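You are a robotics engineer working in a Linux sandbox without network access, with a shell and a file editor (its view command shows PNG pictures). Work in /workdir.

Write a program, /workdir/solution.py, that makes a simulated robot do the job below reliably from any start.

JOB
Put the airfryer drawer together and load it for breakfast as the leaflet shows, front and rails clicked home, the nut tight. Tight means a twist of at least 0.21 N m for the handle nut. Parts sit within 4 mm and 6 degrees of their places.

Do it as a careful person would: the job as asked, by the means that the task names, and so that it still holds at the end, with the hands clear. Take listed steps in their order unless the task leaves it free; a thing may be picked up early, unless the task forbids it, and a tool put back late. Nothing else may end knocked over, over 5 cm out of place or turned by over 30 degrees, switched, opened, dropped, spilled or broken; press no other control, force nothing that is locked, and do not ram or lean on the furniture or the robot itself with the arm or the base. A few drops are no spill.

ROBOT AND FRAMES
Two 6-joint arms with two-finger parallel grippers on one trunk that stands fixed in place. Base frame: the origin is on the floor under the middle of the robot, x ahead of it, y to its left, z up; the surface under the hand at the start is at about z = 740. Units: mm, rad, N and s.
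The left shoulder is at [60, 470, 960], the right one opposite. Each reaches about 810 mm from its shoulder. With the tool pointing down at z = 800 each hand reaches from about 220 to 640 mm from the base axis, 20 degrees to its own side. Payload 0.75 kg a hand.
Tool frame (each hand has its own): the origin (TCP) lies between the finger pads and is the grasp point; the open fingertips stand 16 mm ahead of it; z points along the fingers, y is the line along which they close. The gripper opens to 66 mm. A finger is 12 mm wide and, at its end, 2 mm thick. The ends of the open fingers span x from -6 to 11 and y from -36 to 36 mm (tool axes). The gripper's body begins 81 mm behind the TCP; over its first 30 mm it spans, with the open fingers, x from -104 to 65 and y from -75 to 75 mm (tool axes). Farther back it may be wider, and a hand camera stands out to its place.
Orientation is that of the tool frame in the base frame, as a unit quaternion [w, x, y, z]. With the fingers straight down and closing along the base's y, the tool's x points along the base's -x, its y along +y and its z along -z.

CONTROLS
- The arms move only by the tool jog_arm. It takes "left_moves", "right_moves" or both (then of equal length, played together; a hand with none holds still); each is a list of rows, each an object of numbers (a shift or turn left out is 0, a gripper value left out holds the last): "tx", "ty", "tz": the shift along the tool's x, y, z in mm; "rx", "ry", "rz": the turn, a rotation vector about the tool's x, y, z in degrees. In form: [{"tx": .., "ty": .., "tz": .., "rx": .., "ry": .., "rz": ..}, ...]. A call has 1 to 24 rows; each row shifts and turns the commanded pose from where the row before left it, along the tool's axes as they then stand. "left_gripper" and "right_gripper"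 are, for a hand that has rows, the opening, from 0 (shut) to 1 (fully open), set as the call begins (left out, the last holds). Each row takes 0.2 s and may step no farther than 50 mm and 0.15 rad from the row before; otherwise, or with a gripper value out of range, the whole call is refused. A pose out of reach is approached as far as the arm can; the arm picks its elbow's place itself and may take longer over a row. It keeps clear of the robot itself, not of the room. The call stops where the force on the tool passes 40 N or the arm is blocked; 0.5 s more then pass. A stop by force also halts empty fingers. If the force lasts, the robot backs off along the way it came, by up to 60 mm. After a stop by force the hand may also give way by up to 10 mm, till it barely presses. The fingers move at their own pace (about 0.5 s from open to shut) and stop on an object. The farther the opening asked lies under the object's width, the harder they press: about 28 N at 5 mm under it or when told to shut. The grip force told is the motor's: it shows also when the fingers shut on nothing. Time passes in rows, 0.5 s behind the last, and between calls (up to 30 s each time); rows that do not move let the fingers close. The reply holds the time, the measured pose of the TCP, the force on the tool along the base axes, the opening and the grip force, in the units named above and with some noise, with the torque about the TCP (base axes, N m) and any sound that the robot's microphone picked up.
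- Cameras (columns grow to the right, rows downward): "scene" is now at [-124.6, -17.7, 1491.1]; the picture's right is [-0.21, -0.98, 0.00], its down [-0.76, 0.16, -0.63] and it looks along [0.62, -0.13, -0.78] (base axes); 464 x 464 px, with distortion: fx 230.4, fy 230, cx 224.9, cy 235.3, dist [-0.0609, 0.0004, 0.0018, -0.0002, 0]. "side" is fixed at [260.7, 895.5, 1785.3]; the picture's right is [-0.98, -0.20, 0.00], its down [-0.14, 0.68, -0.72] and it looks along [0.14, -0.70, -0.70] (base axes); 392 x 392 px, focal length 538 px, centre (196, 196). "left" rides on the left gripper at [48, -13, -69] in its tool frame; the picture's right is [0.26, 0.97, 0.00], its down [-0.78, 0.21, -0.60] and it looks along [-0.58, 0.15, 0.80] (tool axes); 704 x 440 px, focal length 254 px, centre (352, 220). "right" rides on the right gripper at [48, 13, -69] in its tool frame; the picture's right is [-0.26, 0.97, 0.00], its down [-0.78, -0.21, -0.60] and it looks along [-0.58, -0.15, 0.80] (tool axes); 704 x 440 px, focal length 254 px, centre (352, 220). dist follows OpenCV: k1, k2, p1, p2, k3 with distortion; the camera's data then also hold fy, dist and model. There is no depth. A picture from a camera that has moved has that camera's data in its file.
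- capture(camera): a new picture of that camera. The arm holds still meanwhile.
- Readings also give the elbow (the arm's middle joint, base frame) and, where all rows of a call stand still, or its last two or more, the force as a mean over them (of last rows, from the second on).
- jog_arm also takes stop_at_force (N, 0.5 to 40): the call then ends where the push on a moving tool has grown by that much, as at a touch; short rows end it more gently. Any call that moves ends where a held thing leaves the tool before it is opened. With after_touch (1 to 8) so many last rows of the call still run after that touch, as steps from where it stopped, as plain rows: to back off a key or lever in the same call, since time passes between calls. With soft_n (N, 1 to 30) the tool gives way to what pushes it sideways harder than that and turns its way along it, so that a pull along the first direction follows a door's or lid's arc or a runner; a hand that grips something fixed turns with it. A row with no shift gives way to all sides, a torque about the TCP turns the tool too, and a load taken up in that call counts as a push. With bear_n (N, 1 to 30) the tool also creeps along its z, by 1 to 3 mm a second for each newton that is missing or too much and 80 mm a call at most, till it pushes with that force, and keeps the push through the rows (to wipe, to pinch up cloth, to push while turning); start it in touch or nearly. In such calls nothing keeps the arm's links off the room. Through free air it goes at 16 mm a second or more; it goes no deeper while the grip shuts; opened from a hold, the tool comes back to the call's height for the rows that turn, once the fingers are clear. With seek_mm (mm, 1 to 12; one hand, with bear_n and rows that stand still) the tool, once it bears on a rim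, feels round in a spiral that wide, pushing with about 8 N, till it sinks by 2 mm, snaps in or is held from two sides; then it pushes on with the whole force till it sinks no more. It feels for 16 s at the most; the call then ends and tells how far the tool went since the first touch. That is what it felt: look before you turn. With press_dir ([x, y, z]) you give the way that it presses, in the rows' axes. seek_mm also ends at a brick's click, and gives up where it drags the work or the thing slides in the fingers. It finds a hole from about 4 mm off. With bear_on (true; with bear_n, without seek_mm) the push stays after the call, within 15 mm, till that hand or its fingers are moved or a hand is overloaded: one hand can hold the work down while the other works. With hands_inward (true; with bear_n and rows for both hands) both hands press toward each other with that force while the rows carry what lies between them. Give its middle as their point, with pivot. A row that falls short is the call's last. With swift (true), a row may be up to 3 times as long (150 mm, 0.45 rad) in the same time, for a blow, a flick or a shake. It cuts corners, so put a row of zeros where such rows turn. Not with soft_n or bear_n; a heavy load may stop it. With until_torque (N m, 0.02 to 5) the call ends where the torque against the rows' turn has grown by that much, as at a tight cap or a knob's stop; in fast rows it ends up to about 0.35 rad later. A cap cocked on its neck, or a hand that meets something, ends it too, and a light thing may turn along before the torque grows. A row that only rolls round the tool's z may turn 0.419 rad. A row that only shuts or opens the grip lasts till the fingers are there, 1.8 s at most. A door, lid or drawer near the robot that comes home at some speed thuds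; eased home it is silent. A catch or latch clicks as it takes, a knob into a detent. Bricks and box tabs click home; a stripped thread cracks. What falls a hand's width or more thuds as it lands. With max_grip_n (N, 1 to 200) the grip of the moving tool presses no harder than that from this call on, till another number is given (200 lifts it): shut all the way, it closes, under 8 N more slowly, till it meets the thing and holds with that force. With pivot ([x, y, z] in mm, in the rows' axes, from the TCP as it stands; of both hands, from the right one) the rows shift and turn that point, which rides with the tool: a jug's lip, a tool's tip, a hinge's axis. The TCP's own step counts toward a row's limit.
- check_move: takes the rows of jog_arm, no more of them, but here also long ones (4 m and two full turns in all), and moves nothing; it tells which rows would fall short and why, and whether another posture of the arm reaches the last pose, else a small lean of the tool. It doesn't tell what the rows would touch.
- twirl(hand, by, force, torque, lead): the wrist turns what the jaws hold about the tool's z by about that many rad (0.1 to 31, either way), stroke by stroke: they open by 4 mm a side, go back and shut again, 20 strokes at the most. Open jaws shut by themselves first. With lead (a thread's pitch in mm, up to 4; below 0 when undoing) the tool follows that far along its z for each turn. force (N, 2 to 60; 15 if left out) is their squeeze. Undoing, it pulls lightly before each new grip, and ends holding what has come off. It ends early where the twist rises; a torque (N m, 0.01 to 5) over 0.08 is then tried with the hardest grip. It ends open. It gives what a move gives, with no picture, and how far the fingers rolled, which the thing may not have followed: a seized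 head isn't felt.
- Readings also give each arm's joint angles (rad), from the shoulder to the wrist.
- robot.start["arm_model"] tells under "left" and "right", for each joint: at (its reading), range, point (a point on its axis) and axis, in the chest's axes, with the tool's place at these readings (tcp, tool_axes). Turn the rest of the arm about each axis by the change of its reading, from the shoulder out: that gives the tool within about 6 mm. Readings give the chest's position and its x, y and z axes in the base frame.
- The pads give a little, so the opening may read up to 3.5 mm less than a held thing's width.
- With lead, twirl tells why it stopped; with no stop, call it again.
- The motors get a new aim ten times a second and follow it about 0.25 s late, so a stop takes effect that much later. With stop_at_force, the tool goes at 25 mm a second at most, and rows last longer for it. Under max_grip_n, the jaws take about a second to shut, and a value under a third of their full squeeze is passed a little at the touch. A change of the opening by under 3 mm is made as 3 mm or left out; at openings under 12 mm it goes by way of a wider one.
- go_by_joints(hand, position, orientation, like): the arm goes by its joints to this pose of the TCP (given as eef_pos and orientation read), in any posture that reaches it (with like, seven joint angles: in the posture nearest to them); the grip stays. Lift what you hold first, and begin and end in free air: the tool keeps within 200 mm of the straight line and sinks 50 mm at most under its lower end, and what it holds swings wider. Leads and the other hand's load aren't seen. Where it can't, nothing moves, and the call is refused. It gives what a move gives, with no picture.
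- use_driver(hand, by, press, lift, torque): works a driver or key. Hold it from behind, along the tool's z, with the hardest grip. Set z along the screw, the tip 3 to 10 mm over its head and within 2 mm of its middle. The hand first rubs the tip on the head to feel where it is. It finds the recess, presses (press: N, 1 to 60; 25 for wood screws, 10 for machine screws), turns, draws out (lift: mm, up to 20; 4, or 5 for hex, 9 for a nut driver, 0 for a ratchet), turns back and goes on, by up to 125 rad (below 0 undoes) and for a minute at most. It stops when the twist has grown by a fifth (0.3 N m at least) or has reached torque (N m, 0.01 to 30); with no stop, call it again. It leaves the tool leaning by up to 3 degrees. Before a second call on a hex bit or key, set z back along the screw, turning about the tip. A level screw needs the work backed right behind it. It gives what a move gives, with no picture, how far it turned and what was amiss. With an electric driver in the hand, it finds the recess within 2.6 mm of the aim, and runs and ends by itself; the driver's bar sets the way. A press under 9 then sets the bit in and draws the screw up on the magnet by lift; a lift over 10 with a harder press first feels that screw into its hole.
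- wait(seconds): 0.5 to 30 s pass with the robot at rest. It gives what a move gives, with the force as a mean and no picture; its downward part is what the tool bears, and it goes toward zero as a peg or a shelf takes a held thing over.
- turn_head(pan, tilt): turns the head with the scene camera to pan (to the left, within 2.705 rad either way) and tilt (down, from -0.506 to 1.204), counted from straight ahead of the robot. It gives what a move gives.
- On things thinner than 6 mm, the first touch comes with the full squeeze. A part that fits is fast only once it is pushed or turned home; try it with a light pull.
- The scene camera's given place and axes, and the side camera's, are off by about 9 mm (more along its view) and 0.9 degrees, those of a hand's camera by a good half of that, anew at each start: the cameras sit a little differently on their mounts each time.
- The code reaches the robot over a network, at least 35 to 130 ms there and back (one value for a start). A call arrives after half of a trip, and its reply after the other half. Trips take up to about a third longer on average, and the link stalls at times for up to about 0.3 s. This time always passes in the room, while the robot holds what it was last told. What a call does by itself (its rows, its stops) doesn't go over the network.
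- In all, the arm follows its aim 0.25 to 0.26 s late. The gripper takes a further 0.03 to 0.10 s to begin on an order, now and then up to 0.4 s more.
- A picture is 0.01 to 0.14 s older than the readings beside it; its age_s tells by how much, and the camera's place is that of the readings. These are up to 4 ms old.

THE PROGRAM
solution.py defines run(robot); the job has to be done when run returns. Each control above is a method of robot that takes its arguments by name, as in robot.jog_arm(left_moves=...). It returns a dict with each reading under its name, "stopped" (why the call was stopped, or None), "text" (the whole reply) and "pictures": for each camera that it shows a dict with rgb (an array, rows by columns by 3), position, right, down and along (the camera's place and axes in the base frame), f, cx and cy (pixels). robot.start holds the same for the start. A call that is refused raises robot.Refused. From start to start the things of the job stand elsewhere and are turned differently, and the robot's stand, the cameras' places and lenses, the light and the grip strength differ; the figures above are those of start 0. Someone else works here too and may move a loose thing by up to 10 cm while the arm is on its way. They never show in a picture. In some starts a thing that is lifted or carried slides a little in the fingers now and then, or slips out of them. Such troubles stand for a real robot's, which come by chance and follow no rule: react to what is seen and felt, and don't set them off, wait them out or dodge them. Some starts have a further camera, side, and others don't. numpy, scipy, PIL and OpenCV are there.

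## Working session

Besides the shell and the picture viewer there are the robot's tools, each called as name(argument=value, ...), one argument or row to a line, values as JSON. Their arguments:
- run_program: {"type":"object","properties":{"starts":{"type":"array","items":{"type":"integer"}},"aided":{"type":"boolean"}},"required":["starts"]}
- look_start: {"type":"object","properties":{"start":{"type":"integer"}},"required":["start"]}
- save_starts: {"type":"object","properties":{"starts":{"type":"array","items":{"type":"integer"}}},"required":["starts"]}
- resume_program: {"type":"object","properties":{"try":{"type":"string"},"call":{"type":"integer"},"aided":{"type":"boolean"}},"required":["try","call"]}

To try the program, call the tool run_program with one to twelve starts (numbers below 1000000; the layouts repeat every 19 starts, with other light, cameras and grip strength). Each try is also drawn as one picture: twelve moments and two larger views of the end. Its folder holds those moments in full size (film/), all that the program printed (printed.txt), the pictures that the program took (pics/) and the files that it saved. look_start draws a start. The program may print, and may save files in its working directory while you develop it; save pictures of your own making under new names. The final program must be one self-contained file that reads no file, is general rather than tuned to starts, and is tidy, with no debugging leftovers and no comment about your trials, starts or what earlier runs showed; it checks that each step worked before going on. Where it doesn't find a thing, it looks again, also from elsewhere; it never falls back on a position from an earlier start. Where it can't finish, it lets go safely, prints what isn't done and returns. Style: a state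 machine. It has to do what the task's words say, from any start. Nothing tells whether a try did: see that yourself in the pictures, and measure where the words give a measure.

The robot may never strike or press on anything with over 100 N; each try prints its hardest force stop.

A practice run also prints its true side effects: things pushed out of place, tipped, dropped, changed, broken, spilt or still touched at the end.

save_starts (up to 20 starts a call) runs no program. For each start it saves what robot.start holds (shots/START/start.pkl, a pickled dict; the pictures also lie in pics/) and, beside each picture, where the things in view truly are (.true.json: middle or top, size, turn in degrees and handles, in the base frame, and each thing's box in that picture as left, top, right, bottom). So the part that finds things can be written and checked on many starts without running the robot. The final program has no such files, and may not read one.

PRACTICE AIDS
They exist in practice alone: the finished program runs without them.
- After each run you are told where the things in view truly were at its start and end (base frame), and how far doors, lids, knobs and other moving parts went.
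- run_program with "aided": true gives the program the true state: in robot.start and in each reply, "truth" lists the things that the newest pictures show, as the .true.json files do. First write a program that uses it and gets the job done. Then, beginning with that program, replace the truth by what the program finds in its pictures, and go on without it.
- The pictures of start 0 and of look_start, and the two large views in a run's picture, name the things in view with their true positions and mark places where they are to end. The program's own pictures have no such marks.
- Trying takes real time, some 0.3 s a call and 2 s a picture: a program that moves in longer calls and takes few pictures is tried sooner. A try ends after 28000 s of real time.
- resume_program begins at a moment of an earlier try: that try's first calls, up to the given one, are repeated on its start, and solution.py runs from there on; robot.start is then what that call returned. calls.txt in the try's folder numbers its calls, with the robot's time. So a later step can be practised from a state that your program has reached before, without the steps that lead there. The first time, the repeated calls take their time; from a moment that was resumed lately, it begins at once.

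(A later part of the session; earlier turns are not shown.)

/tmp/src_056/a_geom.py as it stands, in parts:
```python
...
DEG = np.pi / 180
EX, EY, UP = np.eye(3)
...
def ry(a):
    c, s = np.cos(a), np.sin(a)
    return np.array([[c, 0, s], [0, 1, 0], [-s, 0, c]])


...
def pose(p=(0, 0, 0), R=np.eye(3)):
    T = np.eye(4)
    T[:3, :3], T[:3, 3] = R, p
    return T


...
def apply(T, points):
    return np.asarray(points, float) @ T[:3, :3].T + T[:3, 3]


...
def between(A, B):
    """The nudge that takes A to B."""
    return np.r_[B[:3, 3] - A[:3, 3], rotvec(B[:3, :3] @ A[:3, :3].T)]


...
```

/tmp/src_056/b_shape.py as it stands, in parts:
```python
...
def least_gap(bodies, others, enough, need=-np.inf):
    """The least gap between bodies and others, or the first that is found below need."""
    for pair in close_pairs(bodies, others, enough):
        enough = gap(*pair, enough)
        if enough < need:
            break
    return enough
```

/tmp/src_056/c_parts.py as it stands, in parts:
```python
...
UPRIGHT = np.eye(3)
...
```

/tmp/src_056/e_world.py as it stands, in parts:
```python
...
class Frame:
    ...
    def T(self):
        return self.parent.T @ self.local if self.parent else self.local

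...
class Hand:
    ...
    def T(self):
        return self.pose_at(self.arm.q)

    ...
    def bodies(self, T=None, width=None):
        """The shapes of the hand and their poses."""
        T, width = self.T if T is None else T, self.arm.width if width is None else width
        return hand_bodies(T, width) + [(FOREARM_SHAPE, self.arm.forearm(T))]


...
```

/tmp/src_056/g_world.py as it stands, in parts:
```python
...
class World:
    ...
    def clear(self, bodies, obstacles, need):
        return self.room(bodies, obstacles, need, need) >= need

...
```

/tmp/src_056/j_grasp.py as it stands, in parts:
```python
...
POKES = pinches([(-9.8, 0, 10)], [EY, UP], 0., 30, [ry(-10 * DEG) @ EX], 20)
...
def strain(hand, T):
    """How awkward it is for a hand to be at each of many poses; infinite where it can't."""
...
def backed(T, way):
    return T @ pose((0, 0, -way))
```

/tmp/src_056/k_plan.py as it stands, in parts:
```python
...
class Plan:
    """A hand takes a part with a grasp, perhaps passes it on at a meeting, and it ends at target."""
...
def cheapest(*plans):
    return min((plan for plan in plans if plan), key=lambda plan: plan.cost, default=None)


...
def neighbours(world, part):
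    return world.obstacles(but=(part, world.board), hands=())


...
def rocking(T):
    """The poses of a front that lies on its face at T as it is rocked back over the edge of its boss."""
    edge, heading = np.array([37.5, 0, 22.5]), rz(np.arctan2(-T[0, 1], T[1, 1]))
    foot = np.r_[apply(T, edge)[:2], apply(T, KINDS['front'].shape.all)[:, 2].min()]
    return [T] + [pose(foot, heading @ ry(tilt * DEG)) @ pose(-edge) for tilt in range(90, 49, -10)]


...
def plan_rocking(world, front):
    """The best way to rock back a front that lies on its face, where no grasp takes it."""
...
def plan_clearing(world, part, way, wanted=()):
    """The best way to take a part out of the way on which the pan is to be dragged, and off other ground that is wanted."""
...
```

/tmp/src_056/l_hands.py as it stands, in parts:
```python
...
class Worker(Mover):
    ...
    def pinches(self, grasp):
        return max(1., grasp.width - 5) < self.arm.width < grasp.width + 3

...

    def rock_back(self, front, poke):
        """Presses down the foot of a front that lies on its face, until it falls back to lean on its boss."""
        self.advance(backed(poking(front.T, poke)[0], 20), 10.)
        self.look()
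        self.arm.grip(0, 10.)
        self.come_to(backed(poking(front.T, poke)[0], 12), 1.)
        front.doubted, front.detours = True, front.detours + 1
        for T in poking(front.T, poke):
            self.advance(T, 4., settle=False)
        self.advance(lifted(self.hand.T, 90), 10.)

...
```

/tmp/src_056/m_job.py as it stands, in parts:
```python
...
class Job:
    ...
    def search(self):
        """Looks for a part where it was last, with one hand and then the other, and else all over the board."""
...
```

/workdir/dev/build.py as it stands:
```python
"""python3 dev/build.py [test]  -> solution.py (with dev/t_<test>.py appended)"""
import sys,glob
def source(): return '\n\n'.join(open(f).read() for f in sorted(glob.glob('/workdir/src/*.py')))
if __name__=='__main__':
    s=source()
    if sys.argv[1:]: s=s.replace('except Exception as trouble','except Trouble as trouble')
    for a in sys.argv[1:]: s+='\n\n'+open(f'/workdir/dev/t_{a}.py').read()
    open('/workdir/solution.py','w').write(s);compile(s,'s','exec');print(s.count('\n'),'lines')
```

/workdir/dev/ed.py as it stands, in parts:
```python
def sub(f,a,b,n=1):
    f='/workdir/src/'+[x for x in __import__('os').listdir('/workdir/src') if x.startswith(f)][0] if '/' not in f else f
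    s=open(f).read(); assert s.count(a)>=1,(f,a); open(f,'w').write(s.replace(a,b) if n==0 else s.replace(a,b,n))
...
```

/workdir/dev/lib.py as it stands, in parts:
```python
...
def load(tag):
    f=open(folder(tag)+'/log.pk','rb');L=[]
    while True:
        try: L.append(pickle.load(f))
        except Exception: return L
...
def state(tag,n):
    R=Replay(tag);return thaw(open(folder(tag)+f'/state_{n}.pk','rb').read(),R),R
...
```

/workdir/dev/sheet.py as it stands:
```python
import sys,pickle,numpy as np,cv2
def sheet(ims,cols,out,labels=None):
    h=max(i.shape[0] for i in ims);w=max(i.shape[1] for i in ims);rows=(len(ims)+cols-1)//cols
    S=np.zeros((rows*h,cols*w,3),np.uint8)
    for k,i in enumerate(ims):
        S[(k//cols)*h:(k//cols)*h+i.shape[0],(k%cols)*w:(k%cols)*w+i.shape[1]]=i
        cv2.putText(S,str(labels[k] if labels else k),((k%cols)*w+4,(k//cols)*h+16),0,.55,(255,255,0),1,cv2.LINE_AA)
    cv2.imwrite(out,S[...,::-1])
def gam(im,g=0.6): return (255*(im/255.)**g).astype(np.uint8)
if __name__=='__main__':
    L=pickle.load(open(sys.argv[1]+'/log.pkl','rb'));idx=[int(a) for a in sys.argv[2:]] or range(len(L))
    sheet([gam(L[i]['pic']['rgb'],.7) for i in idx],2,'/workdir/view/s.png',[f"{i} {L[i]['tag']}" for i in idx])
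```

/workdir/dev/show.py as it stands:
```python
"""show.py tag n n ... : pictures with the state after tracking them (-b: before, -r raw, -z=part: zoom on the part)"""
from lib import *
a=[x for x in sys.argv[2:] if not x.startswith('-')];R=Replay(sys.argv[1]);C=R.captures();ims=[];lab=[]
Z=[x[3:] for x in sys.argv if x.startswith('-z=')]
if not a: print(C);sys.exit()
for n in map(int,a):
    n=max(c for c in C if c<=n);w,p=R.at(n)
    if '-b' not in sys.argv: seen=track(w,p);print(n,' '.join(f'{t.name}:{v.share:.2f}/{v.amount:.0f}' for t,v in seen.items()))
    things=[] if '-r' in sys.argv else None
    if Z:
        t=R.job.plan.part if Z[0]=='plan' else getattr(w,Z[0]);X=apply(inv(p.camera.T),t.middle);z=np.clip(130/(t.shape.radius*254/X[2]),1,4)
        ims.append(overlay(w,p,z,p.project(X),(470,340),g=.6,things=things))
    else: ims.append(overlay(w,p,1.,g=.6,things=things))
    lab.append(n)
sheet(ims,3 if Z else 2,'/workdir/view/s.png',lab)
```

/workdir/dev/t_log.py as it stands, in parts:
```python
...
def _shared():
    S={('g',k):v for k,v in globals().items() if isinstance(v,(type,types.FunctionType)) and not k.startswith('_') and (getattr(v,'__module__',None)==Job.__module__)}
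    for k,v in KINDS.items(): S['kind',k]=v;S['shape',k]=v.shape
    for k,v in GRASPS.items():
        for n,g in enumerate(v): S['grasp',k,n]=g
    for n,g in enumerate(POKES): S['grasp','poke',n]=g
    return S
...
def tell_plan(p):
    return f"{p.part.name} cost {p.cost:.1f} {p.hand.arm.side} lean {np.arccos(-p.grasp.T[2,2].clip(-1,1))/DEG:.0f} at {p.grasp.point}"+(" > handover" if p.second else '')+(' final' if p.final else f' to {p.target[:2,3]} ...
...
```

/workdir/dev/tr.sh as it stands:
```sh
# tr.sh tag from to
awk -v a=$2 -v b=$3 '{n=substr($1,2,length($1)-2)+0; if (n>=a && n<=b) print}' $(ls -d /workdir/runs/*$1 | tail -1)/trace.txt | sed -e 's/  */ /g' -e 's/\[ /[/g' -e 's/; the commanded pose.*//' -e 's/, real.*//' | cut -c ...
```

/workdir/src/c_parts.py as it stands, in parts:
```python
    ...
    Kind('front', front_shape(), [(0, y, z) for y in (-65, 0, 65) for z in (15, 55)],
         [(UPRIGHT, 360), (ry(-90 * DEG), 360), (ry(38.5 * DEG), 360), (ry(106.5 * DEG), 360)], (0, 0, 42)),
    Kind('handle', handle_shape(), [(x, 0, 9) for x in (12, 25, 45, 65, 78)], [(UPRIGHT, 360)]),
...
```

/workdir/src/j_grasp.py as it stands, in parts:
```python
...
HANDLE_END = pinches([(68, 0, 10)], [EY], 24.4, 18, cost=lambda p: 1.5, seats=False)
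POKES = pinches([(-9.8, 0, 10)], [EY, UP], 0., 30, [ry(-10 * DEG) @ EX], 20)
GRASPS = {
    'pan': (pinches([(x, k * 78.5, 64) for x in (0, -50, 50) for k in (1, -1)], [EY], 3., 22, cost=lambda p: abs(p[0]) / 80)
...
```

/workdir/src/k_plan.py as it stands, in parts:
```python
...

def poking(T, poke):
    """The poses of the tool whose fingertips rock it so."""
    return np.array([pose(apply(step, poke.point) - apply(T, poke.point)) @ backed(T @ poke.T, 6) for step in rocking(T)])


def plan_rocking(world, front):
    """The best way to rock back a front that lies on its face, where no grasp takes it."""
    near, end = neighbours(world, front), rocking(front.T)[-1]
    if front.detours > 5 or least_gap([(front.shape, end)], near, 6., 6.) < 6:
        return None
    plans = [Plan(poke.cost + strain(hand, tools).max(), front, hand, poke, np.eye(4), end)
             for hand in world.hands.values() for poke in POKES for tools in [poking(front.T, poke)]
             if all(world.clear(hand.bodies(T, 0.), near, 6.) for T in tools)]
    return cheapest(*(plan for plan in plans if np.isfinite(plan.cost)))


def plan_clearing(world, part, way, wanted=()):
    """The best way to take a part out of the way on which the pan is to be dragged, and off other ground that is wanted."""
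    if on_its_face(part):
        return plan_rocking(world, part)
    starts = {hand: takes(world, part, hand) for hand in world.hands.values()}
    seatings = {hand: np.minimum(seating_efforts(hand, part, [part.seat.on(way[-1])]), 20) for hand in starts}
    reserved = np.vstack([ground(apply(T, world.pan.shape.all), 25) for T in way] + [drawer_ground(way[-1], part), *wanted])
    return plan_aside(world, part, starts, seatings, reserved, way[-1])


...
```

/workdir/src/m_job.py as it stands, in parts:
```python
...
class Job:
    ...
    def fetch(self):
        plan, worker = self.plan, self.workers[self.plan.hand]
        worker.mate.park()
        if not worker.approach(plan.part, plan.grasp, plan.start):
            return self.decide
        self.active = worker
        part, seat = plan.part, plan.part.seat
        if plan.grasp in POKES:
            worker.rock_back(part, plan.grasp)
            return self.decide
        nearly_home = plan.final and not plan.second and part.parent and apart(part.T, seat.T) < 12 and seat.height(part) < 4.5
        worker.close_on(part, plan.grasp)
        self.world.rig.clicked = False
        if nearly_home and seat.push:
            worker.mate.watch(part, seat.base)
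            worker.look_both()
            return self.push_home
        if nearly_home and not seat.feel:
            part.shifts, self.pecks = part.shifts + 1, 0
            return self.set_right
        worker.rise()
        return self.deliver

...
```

```bash
cd /workdir/dev; cat > /tmp/a.py <<'E'
import glob,re,collections
out=collections.defaultdict(list);n=collections.Counter()
for f in sorted(glob.glob('/workdir/runs/04[7-9]_start*/trace.txt')+glob.glob('/workdir/runs/05[0-6]_start*/trace.txt')):
    part=None;last=None;tag=f.split('/')[3];st=''
    for l in open(f):
        m=re.search(r'== fetch (?:teal |orange )?(\w+) .* lean (\d+) at (\[.*?\])',l)
        if m: part=m[1];last=None;n[part]+=1;desc=m[2]+m[3]
        m=re.search(r'== (\w+)',l)
        if m:
            st=m[1]
            if st=='drag': part=None
        m=re.search(r'closed [\d.]+ \[(.*?)\]',l)
        if m: last=float(m[1].split()[2])
        m=re.search(r'grip \[(.*?)\] rot\[(.*?)\] w([\d.]+)',l)
        if m and part and last is not None and st in('fetch','fit_in','set_down','hand_over'):
            z=float(m[1].split()[2])
            if z-last>2.5 and float(m[3])>1: out[part].append(f'{z-last:.0f}{st[:2]}')
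            last=z
        if 'has left the fingers' in l and part: out[part].append(f'OUT({tag[-3:]},{desc})')
for k in n: print(k,n[k],' '.join(out[k]))
E
python3 /tmp/a.py
```

```text
rail 149 OUT(430,0[ 0.  0. 11.]) 3ha
front 44 OUT(427,0[ 0.   0.  78.5]) OUT(432,0[ 0.   0.  78.5]) OUT(434,115[25.  0. 34.]) OUT(426,10[ 0.  0. 78.]) OUT(441,0[ 0.  0. 78.]) OUT(426,10[ 0.  0. 76.])
handle 49 3fe
nut 35 
plate 48 
mould 153 4fe 3fe
spit 133 OUT(427,0[0.  0.  0.5]) OUT(434,10[0.  0.  0.5])
```

```bash
cd /workdir/dev; cat > /tmp/a.py <<'E'
import glob,re,collections
out=collections.defaultdict(list);n=collections.Counter()
for f in sorted(glob.glob('/workdir/runs/04[0-9]_start*/trace.txt')+glob.glob('/workdir/runs/05[0-6]_start*/trace.txt')):
    part=None;last=None;tag=f.split('/')[3];st='';ev=[]
    for l in open(f):
        m=re.search(r'== fetch (?:teal |orange )?(\w+) ',l)
        if m: part=m[1];last=None;n[part]+=1
        m=re.search(r'== (\w+)',l)
        if m:
            st=m[1]
            if st=='drag': part=None
        m=re.search(r'closed [\d.]+ \[(.*?)\]',l)
        if m: last=float(m[1].split()[2])
        m=re.search(r'grip \[(.*?)\] rot\[(.*?)\] w([\d.]+)',l)
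        if m and part and last is not None and st in('fetch','fit_in','set_down','hand_over'):
            z=float(m[1].split()[2])
            if abs(z-last)>2.5 and float(m[3])>1: ev.append(f'{part}{z-last:.0f}{st[:2]}')
            last=z
        if 'has left the fingers' in l and part: ev.append(f'{part}OUT{st[:2]}')
    if ev: print(tag,*ev)
print(n)
E
python3 /tmp/a.py
```

```text
040_start201 mould4fi mould3se
040_start206 railOUTpu rail-3fi rail4fi rail4fi
040_start207 rail-10fi railOUTpu
040_start210 front3fe
040_start211 handle-3fi
040_start212 spitOUTre
041_start203 rail-5fi
041_start206 railOUTre
041_start207 rail8fi railOUTre
041_start209 rail-3ha
041_start214 front4fe front-6fi plate-5fi rail-4fi rail-3fe railOUTfe spitOUTre
041_start216 rail-3ha
045_start206 railOUTre rail-7se
047_start305 front-4fi rail14fi
047_start307 handle-3fe
047_start310 spitOUTre
048_start312 rail-3fe
048_start323 rail-3fi
048_start330 mould6se spitOUTre
049_start313 rail-3fe railOUTfe
049_start314 spitOUTre
049_start318 rail-6fi
049_start319 rail-3fe rail3fi rail-3fe
049_start322 rail-3fe
049_start325 nut-4fe
049_start328 spit-6fi
050_start401 spit14fi
050_start403 plate-4fi spitOUTre
050_start405 spitOUTre
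050_start406 mould4fe
050_start407 handleOUTre
050_start408 rail-5ha
050_start410 front3fe front-3fi
052_start413 rail4fe spitOUTre
052_start414 rail-4se rail-3fe spitOUTre
052_start416 rail4fi
052_start417 plate-3fi plate-3fi
052_start418 rail-3fe rail3fi
052_start421 plate-7fi
052_start422 spit-4fi
053_start425 mould4fe
053_start427 frontOUTre rail-6fe spitOUTre
053_start428 handle3fe
053_start430 rail-6fe railOUTfe
053_start432 frontOUTre
053_start434 frontOUTre spitOUTre
054_start426 frontOUTre
054_start430 rail-4fi rail-3fe
054_start441 frontOUTre
054_start453 mould3fe
055_start426 front-13fi
056_start426 rail-6se frontOUTre
056_start444 rail-3fe rail3ha
056_start457 rail-3fe
056_start458 spit-3fi
Counter({'mould': 487, 'rail': 486, 'spit': 429, 'plate': 149, 'front': 135, 'handle': 130, 'nut': 113})
```

```bash
cd /workdir/dev; export OMP_NUM_THREADS=1 OPENBLAS_NUM_THREADS=1 PYTHONPATH=.:$PYTHONPATH; cat ed.py; grep -n "^def " ../src/a_geom.py; cat > /tmp/e.py <<'E'
from ed import *
sub('j_',"POKES = pinches([(-9.8, 0, 10)], [EY, UP], 0., 30, [ry(-10 * DEG) @ EX], 20)\n",
"""ROCKS, SHOVES = (pinches([point], [EY, UP], 0., 30, [ry(-10 * DEG) @ EX], 20) for point in ((-9.8, 0, 10), (4, 0, -13)))
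""")
between('k_','def poking(T, poke):','def plan_clearing(','''def sliding(T):
    """The poses of a front that lies on its face at T as it is pushed along by its foot."""
    return [pose(way * T[:3, 2] * [1, 1, 0]) @ T for way in range(0, 51, 10)]


def poking(T, poke):
    """The poses of the tool whose fingertips rock it or push it so."""
    steps = rocking(T) if poke in ROCKS else sliding(T)
    return np.array([pose(apply(step, poke.point) - apply(T, poke.point)) @ backed(T @ poke.T, 6) for step in steps])


def plan_poking(world, front):
    """The best way to rock back a front that lies on its face, where no grasp takes it, or else to give it room for that."""
    near = neighbours(world, front)
    for pokes, end in ((ROCKS, rocking(front.T)[-1]), (SHOVES, sliding(front.T)[-1])):
        if front.detours < 6 and least_gap([(front.shape, end)], near, 6., 6.) >= 6:
            plans = [Plan(poke.cost + strain(hand, tools).max(), front, hand, poke, np.eye(4), end)
                     for hand in world.hands.values() for poke in pokes for tools in [poking(front.T, poke)]
                     if all(world.clear(hand.bodies(T, 0.), near, 6.) for T in tools)]
            plan = cheapest(*(plan for plan in plans if np.isfinite(plan.cost)))
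            if plan:
                return plan
    return None


''')
sub('k_','plan_rocking(','plan_poking(',0)
sub('m_',"""        if plan.grasp in POKES:
            worker.rock_back(part, plan.grasp)""","""        if plan.grasp in ROCKS + SHOVES:
            worker.poke(part, plan.grasp)""")
sub('l_','''    def rock_back(self, front, poke):
        """Presses down the foot of a front that lies on its face, until it falls back to lean on its boss."""''','''    def poke(self, front, poke):
        """Pushes along a front that lies on its face, or presses down its foot until it falls back to lean on its boss."""''')
E
python3 /tmp/e.py; sed -i 's/enumerate(POKES)/enumerate(ROCKS+SHOVES)/' t_log.py; grep -n "def poke" -A14 ../src/l_hands.py; cat > /tmp/a.py <<'E'
from lib import *
job,R=state('056_start426',190);w=job.world;f=w.front
p=plan_poking(w,f);print(p and (tell_plan(p),p.grasp in SHOVES))
E
python3 /tmp/a.py
```

```text
def sub(f,a,b,n=1):
    f='/workdir/src/'+[x for x in __import__('os').listdir('/workdir/src') if x.startswith(f)][0] if '/' not in f else f
    s=open(f).read(); assert s.count(a)>=1,(f,a); open(f,'w').write(s.replace(a,b) if n==0 else s.replace(a,b,n))
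def between(f,a,b,new):
    f='/workdir/src/'+[x for x in __import__('os').listdir('/workdir/src') if x.startswith(f)][0] if '/' not in f else f
    s=open(f).read(); i=s.index(a); j=s.index(b,i+1) if b else len(s); open(f,'w').write(s[:i]+new+s[j:])
16:def rot(v):
21:def rotvec(R):
30:def rx(a):
35:def ry(a):
40:def rz(a):
45:def pose(p=(0, 0, 0), R=np.eye(3)):
51:def inv(T):
55:def apply(T, points):
59:def nudge(T, d):
64:def between(A, B):
69:def skew(v):
73:def unit(v):
78:def wrap(a, period=2 * np.pi):
82:def yaw_of(T):
86:def square_up(M):
92:def from_quaternion(q):
97:def to_quaternion(R):
103:def blend(A, B, t):
316:    def poke(self, front, poke):
317-        """Pushes along a front that lies on its face, or presses down its foot until it falls back to lean on its boss."""
318-        self.advance(backed(poking(front.T, poke)[0], 20), 10.)
319-        self.look()
320-        self.arm.grip(0, 10.)
321-        self.come_to(backed(poking(front.T, poke)[0], 12), 1.)
322-        front.doubted, front.detours = True, front.detours + 1
323-        for T in poking(front.T, poke):
324-            self.advance(T, 4., settle=False)
325-        self.advance(lifted(self.hand.T, 90), 10.)
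326-
327-    # turning the nut
328-
329-    def centre_on_nut(self, way):
330-        """Looks at the nut, and puts the open fingers about it for a stroke."""
('front cost 0.0 right lean 100 at [  4.   0. -13.] to [ 542.07 -222.61]', True)
```

```bash
cd /workdir/dev; echo "056_start426 183" > resume.txt; echo "job.troubles>=5 or job.world.front.seated" > stop.txt; python3 build.py log
```

```text
3170 lines
```

resume_program(
  try="056_start426",
  call=183,
  aided=true,
)

```text
start 426: the program ran to its end; ended at 537 s after 127 calls; force stops 0; side effects: none; picture: runs/057_start426/film.png
truly, at the start (base frame, mm): fryer pan middle [610.0, 56.0, 789.0], turned -102.0 degrees; drawer handle middle [351.0, -220.0, 757.0], turned 176.0 degrees; crisper plate middle [572.0, 382.0, 773.0], turned 82.0 degrees; teal egg mould middle [327.0, 328.0, 768.0], turned 30.0 degrees; orange egg mould middle [365.0, 179.0, 768.0], turned 87.0 degrees; orange egg mould middle [405.0, 341.0, 768.0], turned -91.0 degrees; teal egg mould middle [428.0, 534.0, 760.0], turned -120.0 degrees; sausage spit middle [474.0, -270.0, 763.0], turned -91.0 degrees; sausage spit middle [473.0, -310.0, 763.0], turned -91.0 degrees; sausage spit middle [472.0, -350.0, 763.0], turned -91.0 degrees; sausage spit middle [471.0, -390.0, 763.0], turned -91.0 degrees; drawer front middle [540.0, -171.0, 790.0], turned -91.0 degrees; handle nut middle [348.0, -143.0, 755.0], turned -91.0 degrees; notched rail middle [409.0, 36.0, 761.0], turned -91.0 degrees; notched rail middle [357.0, 37.0, 761.0], turned -91.0 degrees; white kitchen board middle [484.0, 15.0, 755.0], turned -91.0 degrees
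truly, at the end (base frame, mm): fryer pan middle [426.0, -14.0, 789.0], turned -179.0 degrees; drawer handle middle [351.0, -220.0, 757.0], turned 176.0 degrees; crisper plate middle [572.0, 382.0, 773.0], turned 82.0 degrees; teal egg mould middle [327.0, 328.0, 768.0], turned 30.0 degrees; orange egg mould middle [365.0, 179.0, 768.0], turned 87.0 degrees; orange egg mould middle [405.0, 341.0, 768.0], turned -91.0 degrees; teal egg mould middle [428.0, 534.0, 760.0], turned -120.0 degrees; sausage spit middle [474.0, -271.0, 763.0], turned -91.0 degrees; sausage spit middle [473.0, -310.0, 763.0], turned -91.0 degrees; sausage spit middle [472.0, -350.0, 763.0], turned -91.0 degrees; sausage spit middle [471.0, -390.0, 763.0], turned -91.0 degrees; drawer front middle [534.0, -232.0, 772.0], turned 89.0 degrees; handle nut middle [348.0, -143.0, 755.0], turned -91.0 degrees; notched rail middle [572.0, 229.0, 761.0], turned -11.0 degrees; notched rail middle [622.0, -363.0, 761.0], turned -92.0 degrees; white kitchen board middle [484.0, 15.0, 755.0], turned -91.0 degrees
[301] decide: there is no way to put the front in
[303] decide: there is no way to put the front in
[305] decide: there is no way to put the front in
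[307] decide: there is no way to put the front in
[309] decide: there is no way to put the front in
JUDGE 14/14 seen, worst 514.0 handle[-78 205 -55]y-5t0 plate[-141 -393   -4]y81t0 mould[  60 -308   -4]y0t0 mould[ 114 -158   -4]y0t0 mould[  71 -319   -4]y0t0
calls 310 clock 534 real 120 cpu 36 troubles 5
```

```bash
cd /workdir/dev; sh tr.sh 057_start426 183 302 200 | head -60
```

```text
[183] == recover (0 s
[183] == search front (0 s
[186] look r board:0.85/65 pan:0.69/56 plate:0.84/36 spit:0.85/28 spit:0.84/31 spit:0.84/29 spit:0.40/25 handle:0.83/34 rail:0.85/40 
[186] == fetch front cost 0.0 right lean 100 at [4. 0. -13.] to [542. -224.4] (327 s
[190] look r board:0.85/33 front:0.68/54 spit:0.79/34 spit:0.81/36 spit:0.81/36 rail:0.75/40 
[192] look r front:0.46/55 spit:0.84/42 spit:0.83/41 spit:0.82/40 rail:0.79/48 
[202] == search front (356 s
[205] look r board:0.85/61 front:0.73/58 spit:0.86/37 spit:0.85/34 handle:0.79/32 rail:0.83/55 
[205] == fetch front cost 0.0 right lean 100 at [4. 0. -13.] to [541.9 -223.1] (361 s
[208] look r board:0.84/33 front:0.68/57 spit:0.84/36 spit:0.84/37 spit:0.84/37 rail:0.78/38 
[210] look r front:0.46/56 spit:0.84/45 spit:0.84/43 spit:0.82/43 rail:0.81/35 
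[219] == search front (384 s
[222] look r board:0.85/61 front:0.76/59 spit:0.85/37 spit:0.85/34 handle:0.79/32 rail:0.83/54 
[222] == fetch front cost 0.0 right lean 100 at [4. 0. -13.] to [541.8 -222.7] (389 s
[225] look r board:0.85/33 front:0.70/58 spit:0.84/38 spit:0.84/39 spit:0.85/39 rail:0.77/33 
[227] look r front:0.68/61 spit:0.84/45 spit:0.84/43 spit:0.82/41 rail:0.79/35 
[239] == search front (416 s
[242] look r board:0.85/61 front:0.77/59 spit:0.85/38 spit:0.85/34 handle:0.80/32 rail:0.82/54 
[242] == fetch front cost 0.0 right lean 100 at [4. 0. -13.] to [541.7 -222.6] (421 s
[245] look r board:0.86/32 front:0.67/58 spit:0.85/37 spit:0.84/39 spit:0.84/38 rail:0.78/32 
[247] look r front:0.68/55 spit:0.84/44 spit:0.84/42 spit:0.82/43 rail:0.81/36 
[259] == search front (449 s
[262] look r board:0.85/61 front:0.76/60 spit:0.85/37 spit:0.85/34 handle:0.79/32 rail:0.83/54 
[262] == fetch front cost 0.0 right lean 100 at [4. 0. -13.] to [541.2 -222.8] (453 s
[265] look r board:0.86/33 front:0.66/57 spit:0.85/36 spit:0.84/38 spit:0.85/38 rail:0.80/34 
[267] look r front:0.67/61 spit:0.84/44 spit:0.84/43 spit:0.83/42 rail:0.81/34 
[279] == search front (480 s
[282] look r board:0.85/61 front:0.78/59 spit:0.85/38 spit:0.85/35 handle:0.79/32 rail:0.83/54 
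[282] == fetch front cost 0.0 right lean 100 at [4. 0. -13.] to [541.2 -222.3] (485 s
[285] look r board:0.85/34 front:0.65/56 spit:0.85/35 spit:0.85/38 spit:0.85/37 rail:0.77/37 
[287] look r front:0.69/56 spit:0.84/46 spit:0.84/44 spit:0.82/42 rail:0.81/34 
[298] == search front (511 s
[301] look r board:0.85/61 front:0.76/59 spit:0.85/37 spit:0.86/28 spit:0.85/26 handle:0.80/32 rail:0.82/54 
[301] !! decide: there is no way to put the front in
[301] == recover (516 s
[301] == search front (516 s
```

```bash
cd /workdir/dev; export OMP_NUM_THREADS=1 OPENBLAS_NUM_THREADS=1 PYTHONPATH=.:$PYTHONPATH; cat > /tmp/a.py <<'E'
from lib import *
for e in load('057_start426'):
    if 225<=e[0]<=240 and e[1]=='jog_arm': print(e[0],np.array(e[3]['right_eef_pos']),e[3]['right_wrist_force'],len(e[2]['right_moves']))
job,R=state('057_start426',222);w=job.world;print(w.front.T);print(poking(w.front.T,job.plan.grasp)[:,:3,3])
E
python3 /tmp/a.py; python3 show.py 057_start426 225 227
```

```text
226 [ 536.1 -283.4  834.6] [-11.1, -4.3, -0.1] 9
228 [ 537.5 -283.   834.7] [-2.0, -1.4, 0.6] 1
229 [ 537.7 -282.9  827.4] [3.2, 2.0, -0.4] 5
230 [ 536.  -284.2  827.1] [-5.5, -2.4, -0.3] 4
231 [ 537.7 -283.6  827.3] [5.0, 2.4, -1.5] 4
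232 [ 537.5 -283.7  826.9] [6.3, 2.5, -1.3] 4
233 [ 537.1 -284.2  816. ] [3.2, 1.1, 4.0] 4
234 [ 536.1 -276.4  813.6] [-14.0, -7.6, 1.2] 3
235 [ 537.7 -265.9  814.1] [-13.6, -7.6, 1.5] 3
236 [ 536.9 -255.8  815.2] [-15.5, -8.1, 2.1] 3
237 [ 536.9 -245.7  814.9] [-14.7, -8.8, 1.1] 3
238 [ 536.8 -236.4  815.6] [-12.0, -6.6, 1.3] 3
239 [ 537.8 -236.3  905.9] [5.8, 4.1, -0.3] 13
240 [ 537.2 -236.1  906.1] [5.0, 2.4, -1.1] 1
[[   0.     -1.      0.01  541.15]
 [  -0.21    0.01    0.98 -271.52]
 [  -0.98   -0.     -0.21  797.79]
 [   0.      0.      0.      1.  ]]
[[ 542.42 -284.43  812.65]
 [ 542.54 -274.67  812.65]
 [ 542.67 -264.9   812.65]
 [ 542.79 -255.13  812.65]
 [ 542.92 -245.37  812.65]
 [ 543.04 -235.6   812.65]]
225 board:0.85/33 front:0.70/58 spit:0.84/38 spit:0.84/39 spit:0.85/39 spit:0.39/12 rail:0.77/33
227 board:0.85/18 front:0.68/61 spit:0.84/45 spit:0.84/43 spit:0.82/41 spit:0.25/13 rail:0.79/35
```

View /workdir/view/s.png

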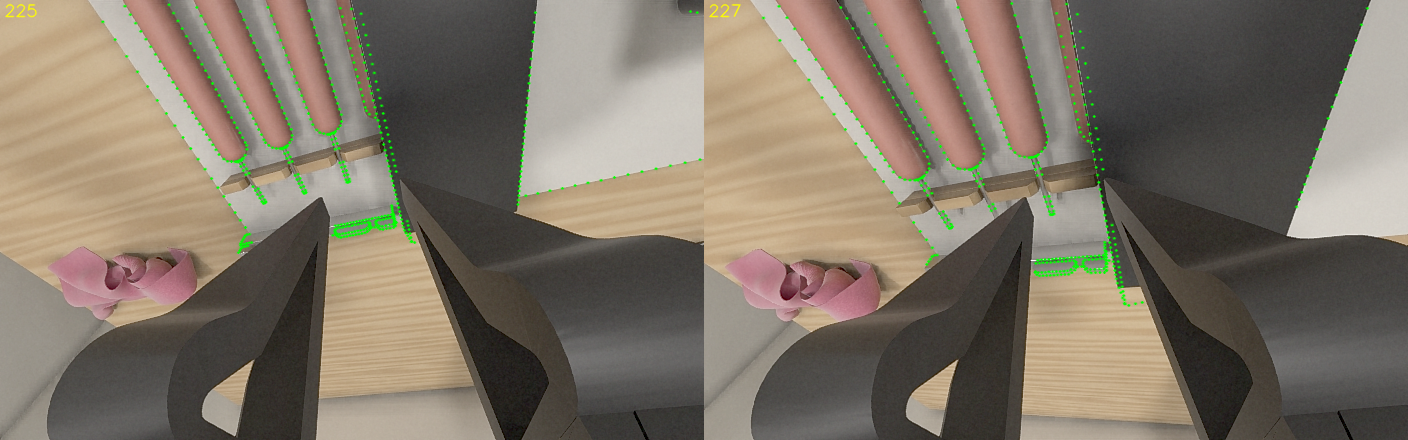

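```bash
cd /workdir/src; sed -n 60,343p h_find.py
```

```text
    known, edges = world.known, in_view()
    before, old = (known.x.copy(), known.P.copy()), mean({thing: support_of(picture, thing, e) for thing, e in edges.items()})
    if not edges or old > enough:
        return old
    root.loosen(sigma)
    acquire(world, picture, edges)
    edges = in_view()
    new = mean(fit(known, picture, edges, doubt=1.5)) if edges else 0.
    if new < old + .06:
        known.x, known.P = before
    return max(old, new)


def support_of(picture, frame, edges):
    return float(np.average(Trace(picture, frame, edges, 3).pull(np.zeros(len(edges)), .8)[1], weights=edges.weight))


def track(world, picture):
    """Fits all that a picture should show, and tells the support for each such thing. If they don't fit well,
    it tries what comes of doubting the camera's place."""
    known, results = world.known, []
    before = known.x.copy(), known.P.copy()
    for doubted in (False, True):
        if doubted:
            known.x, known.P = before
            picture.camera.parent.loosen(spread(7., 1.5))
        seen = register(world, picture)
        loose = [sighting for thing, sighting in seen.items() if not thing.carried]
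        evidence, amount = sum(each.evidence for each in loose), sum(each.amount for each in loose)
        results.append((evidence - doubted * (4 + .03 * amount), known.x, known.P, seen))
        if evidence >= .27 * amount or picture.camera.parent is None:
            break
    _, known.x, known.P, seen = max(results, key=lambda result: result[0])
    if picture.camera.parent and world.board in seen and seen[world.board].share > FAIR:
        world.allow_for_shove(picture.camera.parent)
    return seen


def register(world, picture):
    def in_view():
        edges = {thing: world.in_view(picture, thing) for thing in world.things}
        return {thing: e for thing, e in edges.items() if e.weight.sum() > 6}

    known, edges = world.known, in_view()
    loose = {thing: e for thing, e in edges.items() if not thing.carried}
    if not loose or min(Trace(picture, thing, e).doubt(known.P) for thing, e in loose.items()) < 3.5:
        return settle_on(known, picture, edges, None)
    before = known.x.copy(), known.P.copy()
    acquire(world, picture, loose)
    start, edges = known.x, in_view()
    known.x, known.P = before
    return settle_on(known, picture, edges, 2., start)


def settle_on(known, picture, edges, doubt, start=None):
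    """Fits edges, leaving out the things that get no support."""
    before, seen = (known.x.copy(), known.P.copy()), {}
    while edges:
        support = fit(known, picture, edges, start, doubt)
        seen.update({thing: Sighting(share, edges[thing].weight.sum()) for thing, share in support.items()})
        if min(support.values()) > .4:
            break
        known.x, known.P = before[0].copy(), before[1].copy()
        edges = {thing: e for thing, e in edges.items() if support[thing] > .4}
    return seen


class Sighting:
    """What share of a thing's edges a picture bore out, and how much edge there was to see."""

    def __init__(self, share, amount):
        self.share, self.amount, self.evidence = share, amount, (share - .45) * amount


def on_top(world, kind, rest, x, y, yaw):
    """The poses of a part that lies at these places: on the board, on the table, or across the board's edge."""
    n, B = len(x), world.board.T
    poses = nudged(rest, np.c_[np.zeros((n, 5)), yaw])
    poses[:, :3, 3] = Rotation.from_rotvec(np.outer(yaw, UP)).apply(rest[:3, 3]) + np.c_[x, y, np.full(n, BOARD_TOP)]
    local = apply(inv(B), np.c_[x, y, np.full(n, BOARD_TOP)])[:, :2]
    axis = np.argmax(np.abs(local) - BOARD_HALF, 1)
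    beyond = np.max(np.abs(local) - BOARD_HALF, 1)
    out = B[:3, axis].T * np.sign(local[np.arange(n), axis])[:, None]
    corners = apply(rest, kind.shape.all)
    foot = Rotation.from_rotvec(np.outer(-yaw, UP)).apply(out) @ corners[corners[:, 2] < 3].T
    step = BOARD_TOP - TABLE_TOP
    across = (beyond > 0) & (beyond + foot.min(1) < 0)
    tilt = np.where(across, np.arcsin(step / np.maximum(beyond + foot.max(1), 2 * step)), 0)
    hinge = np.c_[x, y, np.full(n, BOARD_TOP)] - out * beyond[:, None]
    turn = Rotation.from_rotvec(np.cross(UP, out) * tilt[:, None])
    poses[:, :3, :3], poses[:, :3, 3] = turn.as_matrix() @ poses[:, :3, :3], hinge + turn.apply(poses[:, :3, 3] - hinge)
    poses[:, 2, 3] -= step * ((beyond > 0) & ~across)
    if kind is KINDS['spit']:
        poses[:, 2, 3] += RACK_RISE * (np.abs(local - RACK_MIDDLE) < RACK_HALF).all(1)
    return poses


def at_rest(world, part):
    """The pose in which a part comes to stand that is let go upright."""
    x, y, _ = part.middle[:, None]
    return on_top(world, part.kind, part.kind.rests[0][0], x, y, np.array([yaw_of(part.T)]))[0]


def resting_doubt(world, thing, T):
    """How unsure a part's pose is that was just seen or put there; near the board's edge it may be tilted."""
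    corners = apply(inv(world.board.T) @ T, thing.shape.all)
    beyond = np.max(np.abs(corners[:, :2]) - BOARD_HALF, 1)
    if beyond.min() < 8 and beyond.max() > -3:
        return spread((4, 4, 2), (*[min(8, 300 / thing.shape.radius)] * 2, 4))
    return spread((4, 4, .3), (.5, .5, 4))


def rate(picture, kind, poses, blur):
    """How well a part matches a picture in each of many poses."""
    seen_as = inv(picture.camera.T) @ poses
    eyes = -np.einsum('nji,nj->ni', seen_as[:, :3, :3], seen_as[:, :3, 3]) - kind.middle
    keys = np.round(np.c_[unit(eyes) * 3.5, 2 * np.log(np.linalg.norm(eyes, axis=1))]).astype(int)
    keys, group = np.unique(keys, axis=0, return_inverse=True)
    scores = np.zeros(len(poses))
    for k, key in enumerate(map(tuple, keys)):
        if key not in kind.shape.views:
            eye = kind.middle + unit(np.add(key[:3], .01)) * np.exp(key[3] / 2)
            kind.shape.views[key] = edges_of(kind.shape, eye, 100.).thinned(56)
        members = np.flatnonzero(group.ravel() == k)
        scores[members] = picture.match(kind.shape.views[key], seen_as[members], blur)
    return scores


def coloured(picture, thing, poses):
    """Whether most spots of a part are in plain view, and have its colour, in each of many poses."""
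    seen_as = inv(picture.camera.T) @ poses
    X = thing.kind.spots @ seen_as[:, :3, :3].transpose(0, 2, 1) + seen_as[:, None, :3, 3]
    uv = picture.project(X)
    free = picture.free(uv) & (X[..., 2] > 30)
    right = picture.shows(thing.colour, uv) & free
    return (free.mean(1) > .55) & (right.sum(1) >= .7 * free.sum(1))


def candidates(world, picture, thing, centre, radius):
    """The few poses within radius of centre, and on or about the board, in which a part matches a picture best."""
    kind, found = thing.kind, []
    scale = np.linalg.norm(picture.camera.T[:3, 3] - centre) / picture.focal[0]
    step = np.clip(kind.shape.radius / 8, 5, 12) * np.clip(scale, .7, 1.3)
    grid = np.mgrid[-radius:radius + 1:step, -radius:radius + 1:step].reshape(2, -1).T
    grid = grid[np.linalg.norm(grid, axis=1) <= radius] + centre[:2]
    on_board = apply(inv(world.board.T), np.c_[grid, np.full(len(grid), BOARD_TOP)])[:, :2]
    grid = grid[np.all(np.abs(on_board) < BOARD_HALF + 180, 1) & (on_board[:, 1] < BOARD_HALF[1] + 90)]
    for rest, period in kind.rests:
        turn = 1.2 * step / kind.shape.radius
        inside = np.c_[grid, np.full(len(grid), BOARD_TOP + apply(rest, kind.spots.mean(0))[2])]
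        X = apply(inv(picture.camera.T), inside)
        near = grid[picture.free(picture.project(X)) & (X[:, 2] > 30) & picture.shows(thing.colour, picture.project(X), 3)]
        yaws = np.arange(0, max(period, 1e-3), turn)
        draws = np.c_[np.repeat(near, len(yaws), 0), np.tile(yaws, len(near))]
        for shrink, most in ((.5, 30), (.3, 12), (.15, 6), (0, 3)):
            if not len(draws):
                break
            poses = on_top(world, kind, rest, *draws.T)
            right = coloured(picture, thing, poses)
            draws, poses = draws[right], poses[right]
            if not len(draws):
                break
            scores = rate(picture, kind, poses, max(1.3, 1.3 * shrink * step / scale))
            cycle = draws[:, 2] * 2 * np.pi / max(period, 1e-3) * (period > 0)
            best = distinct(np.c_[draws[:, :2], 30 * np.cos(cycle), 30 * np.sin(cycle)], scores, 1.5 * step, most)
            if not shrink:
                found += [(scores[k], poses[k]) for k in best]
            noise = world.rng.normal(size=(40 * len(best), 3)) * shrink * [step, step, turn * (period > 0)]
            draws = np.vstack([draws[best], np.repeat(draws[best], 40, 0) + noise])
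    found.sort(key=lambda each: -each[0])
    return [T for score, T in found[:4] if score > max(.36, found[0][0] - .2)]


def try_poses(world, picture, thing, poses, least=FAIR, doubt=resting_doubt, parent=None, plain=.55):
    """Fits a part from each of some poses, and keeps the best fit, if that is a good one."""
    known, others = world.known, [other for other in world.things if other not in (thing, world.board) and not other.rides_on(thing)]
    before, results = (known.x.copy(), known.P.copy(), thing.nominal, thing.parent, thing.found), []
    for T in poses:
        thing.put(T if parent is None else inv(parent.T) @ T, doubt(world, thing, T), parent)
        edges = world.in_view(picture, thing)
        whole = edges_of(thing.shape, apply(inv(T), picture.camera.T[:3, 3]), picture.focal[0]).weight.sum()
        if edges.weight.sum() > max(5, plain * whole):
            sighting = Sighting(fit(known, picture, {thing: edges}, doubt=2.5)[thing], edges.weight.sum())
            rivals = [other for other in others if parent is None and gap(thing.shape, thing.T, other.shape, other.T, 0) < -3]
            if sighting.share > least and all(other.best.share < min(SURE, sighting.share) for other in rivals):
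                results.append((sighting, rivals, (known.x.copy(), known.P.copy(), thing.nominal, parent, True)))
        known.x, known.P = before[0].copy(), before[1].copy()
    sighting, rivals, state = max(results, key=lambda result: result[0].evidence, default=(None, [], before))
    known.x, known.P, thing.nominal, thing.parent, thing.found = state
    thing.best = sighting or thing.best
    for other in rivals:
        other.found = False
    return sighting


def find(world, picture, thing, centre, radius, least=FAIR):
    """Searches a picture for a part that lies within radius of centre, and has at least so much support."""
    picture.blind = blind_spots(world, picture, thing)
    poses = candidates(world, picture, thing, centre, radius)
    picture.blind = None
    if thing.votes:
        poses = [T if abs(wrap(yaw_of(T) - yaw_of(thing.T))) < np.pi / 2 else T @ HALF_TURN for T in poses]
    if thing.found and np.linalg.norm(thing.middle[:2] - centre[:2]) < radius:
        poses = [thing.T] + [T for T in poses if not thing.kind.alike(T, thing.T)]
    return try_poses(world, picture, thing, poses, least)


def blind_spots(world, picture, but):
    """The pixels that are taken by the hands and by known parts."""
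    C, mask = picture.camera.T, np.zeros(picture.size[::-1], np.uint8)
    bodies = [(thing.shape, thing.T) for thing in world.parts
              if thing.found and thing is not but and (thing.parent or thing.best.share >= SURE or thing.kind is getattr(but, 'kind', None))]
    for hand in world.hands.values():
        bodies += hand.bodies()[:2 if picture.camera is hand.camera else 4]
    for shape, T in bodies:
        for corners in shape.corners:
            X = apply(inv(C) @ T, corners)
            if X[:, 2].max() > 20:
                X[:, 2] = np.maximum(X[:, 2], 3)
                cv2.fillConvexPoly(mask, cv2.convexHull(np.clip(picture.project(X), -9e3, 9e3).astype(np.int32)), 1)
    return mask > 0


def take_white(world, picture):
    """Tells a picture the colour of the board in it."""
    grid = np.mgrid[-440:441:20, -155:156:20, 0:1].reshape(3, -1).T
    X = apply(inv(picture.camera.T) @ world.board.T, grid)
    picture.blind = blind_spots(world, picture, None)
    uv = picture.project(X)
    colours = picture.colour_at(uv[picture.free(uv) & (X[:, 2] > 30)])
    picture.blind = None
    if len(colours) > 15:
        picture.camera.white = np.median(colours[colours.min(1) >= np.median(colours.min(1))], 0)


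def weigh_ends(world, picture, part):
    """Lets a picture vote on which end of a part has the badge, and turns the part round if the votes are for that."""
    badge, C = part.kind.badge, picture.camera.T
    if badge is None or not part.found or (part is world.pan and world.front.parent is part):
        return
    picture.blind = blind_spots(world, picture, part)
    for vote, T in ((1, part.T), (-1, part.T @ HALF_TURN)):
        X = apply(inv(C) @ T, badge)
        uv = picture.project(X)
        plain = picture.free(uv) & (X[:, 2] > 30)
        if part is world.pan:
            plain &= ~part.shape.hides(apply(HALF_TURN @ inv(T), C[:3, 3]), apply(HALF_TURN, badge), 4.)
        dark = picture.shows('charcoal' if part is world.pan else 'black', uv[plain], int(part is not world.pan))
        part.votes = min(4., part.votes + vote * (2 * dark.sum() - len(dark)) / len(badge))
    picture.blind = None
    if part.votes < 0:
        part.nominal, part.votes = part.nominal @ HALF_TURN, -part.votes


def find_board(world, picture):
    """The board lies across the robot's view, with its rack on the right."""
    known, board = world.known, world.board
    x, y, yaw = (a.ravel() for a in np.mgrid[340:640:10, -340:300:14, -112:-67:2.5])
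    poses = nudged(pose((0, 0, BOARD_TOP)), np.c_[x, y, np.zeros((len(x), 3)), yaw * DEG])
    edges = edges_of(board.shape, np.array([0, -600., 700.]), 100.).thinned(80)
    scores = picture.match(edges, inv(picture.camera.T) @ poses, 3.)
    before, results = (known.x.copy(), known.P.copy()), []
    for k in distinct(np.c_[x, y, 7 * yaw], scores, 30, 6):
        board.put(poses[k], spread((30, 30, .1), (.03, .03, 3)))
        share = fit(known, picture, {board: world.in_view(picture, board)}, doubt=4.)[board]
        results.append((share, known.x, known.P, poses[k]))
        known.x, known.P = before[0].copy(), before[1].copy()
    share, known.x, known.P, board.nominal = max(results, key=lambda result: result[0])
    return share


def take_stock(world, picture, parts):
    """Checks loose parts against a picture, and searches it for those that are missing or in doubt."""
    seen = track(world, picture)
    take_white(world, picture)
    middle = world.board.T[:3, 3] if picture.camera.parent is None else np.r_[picture.camera.T[:2, 3], BOARD_TOP]
    for part in parts:
        if part in seen and seen[part].amount > .8 * part.best.amount:
            if not find(world, picture, part, part.middle, 25) and seen[part].share < .5:
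                part.found = False
        if not part.found or part.best.share < SURE:
            find(world, picture, part, middle, 560, part.best.share + .06 if part.found else FAIR)
    for part in world.parts if picture.camera.parent else [world.pan]:
        weigh_ends(world, picture, part)
```

```bash
cd /workdir/dev; export OMP_NUM_THREADS=1 OPENBLAS_NUM_THREADS=1 PYTHONPATH=.:$PYTHONPATH; cat > /tmp/e.py <<'E'
from ed import *
sub('c_',"[(UPRIGHT, 360), (ry(-90 * DEG), 360), (ry(38.5 * DEG), 360), (ry(106.5 * DEG), 360)]","[(ry(tilt * DEG), 360) for tilt in (0, -90, 38.5, 90, 106.5)]")
E
python3 /tmp/e.py; python3 build.py log
```

```text
3170 lines
```

resume_program(
  try="056_start426",
  call=183,
  aided=true,
)

```text
start 426: the program ran to its end; ended at 476 s after 102 calls; force stops 0; side effects: none; picture: runs/058_start426/film.png
truly, at the start (base frame, mm): fryer pan middle [610.0, 56.0, 789.0], turned -102.0 degrees; drawer handle middle [351.0, -220.0, 757.0], turned 176.0 degrees; crisper plate middle [572.0, 382.0, 773.0], turned 82.0 degrees; teal egg mould middle [327.0, 328.0, 768.0], turned 30.0 degrees; orange egg mould middle [365.0, 179.0, 768.0], turned 87.0 degrees; orange egg mould middle [405.0, 341.0, 768.0], turned -91.0 degrees; teal egg mould middle [428.0, 534.0, 760.0], turned -120.0 degrees; sausage spit middle [474.0, -270.0, 763.0], turned -91.0 degrees; sausage spit middle [473.0, -310.0, 763.0], turned -91.0 degrees; sausage spit middle [472.0, -350.0, 763.0], turned -91.0 degrees; sausage spit middle [471.0, -390.0, 763.0], turned -91.0 degrees; drawer front middle [540.0, -171.0, 790.0], turned -91.0 degrees; handle nut middle [348.0, -143.0, 755.0], turned -91.0 degrees; notched rail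 middle [409.0, 36.0, 761.0], turned -91.0 degrees; notched rail middle [357.0, 37.0, 761.0], turned -91.0 degrees; white kitchen board middle [484.0, 15.0, 755.0], turned -91.0 degrees
truly, at the end (base frame, mm): fryer pan middle [426.0, -14.0, 789.0], turned -179.0 degrees; drawer handle middle [351.0, -220.0, 757.0], turned 176.0 degrees; crisper plate middle [572.0, 382.0, 773.0], turned 82.0 degrees; teal egg mould middle [327.0, 328.0, 768.0], turned 30.0 degrees; orange egg mould middle [365.0, 179.0, 768.0], turned 87.0 degrees; orange egg mould middle [405.0, 341.0, 768.0], turned -91.0 degrees; teal egg mould middle [428.0, 534.0, 760.0], turned -120.0 degrees; sausage spit middle [474.0, -271.0, 763.0], turned -91.0 degrees; sausage spit middle [473.0, -310.0, 763.0], turned -91.0 degrees; sausage spit middle [472.0, -350.0, 763.0], turned -91.0 degrees; sausage spit middle [471.0, -390.0, 763.0], turned -91.0 degrees; drawer front middle [317.0, -16.0, 800.0], turned -179.0 degrees; handle nut middle [348.0, -143.0, 755.0], turned -91.0 degrees; notched rail middle [572.0, 229.0, 761.0], turned -11.0 degrees; notched rail middle [622.0, -363.0, 761.0], turned -92.0 degrees; white kitchen board middle [484.0, 15.0, 755.0], turned -91.0 degrees
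JUDGE 14/14 seen, worst 514.0 handle[-78 205 -55]y-5t0 plate[-141 -393   -4]y81t0 mould[  60 -308   -4]y0t0 mould[ 114 -158   -4]y0t0 mould[  71 -319   -4]y0t0
calls 285 clock 475 real 105 cpu 20 troubles 0
```

```bash
cd /workdir/dev; sh tr.sh 058_start426 183 302 160 | grep -E '==|closed|!!|sits'
```

```text
[183] == recover (0 s
[183] == search front (0 s
[186] == fetch front cost 0.0 right lean 100 at [4. 0. -13.] to [541.7 -223.2] (326 s
[204] == search front (359 s
[207] == fetch front cost 0.7 right lean 80 at [-9.8 0. 10. ] to [545.9 -129.7] (364 s
[225] == search front (394 s
[228] == fetch front cost 2.7 right lean 0 at [0. 0. 76.] final (399 s
[239] closed 19.3 [-0.1 -0. -0.3] rot[-0. 0.1 0. ]
[241] == fit_in front (422 s
[248] == insert (440 s
[276] == push_home (467 s
[280] == release (470 s
[282] == check (475 s
[284] sits front [-0.5 -0. 0.6] rot[0.1 -0.5 0. ]
```

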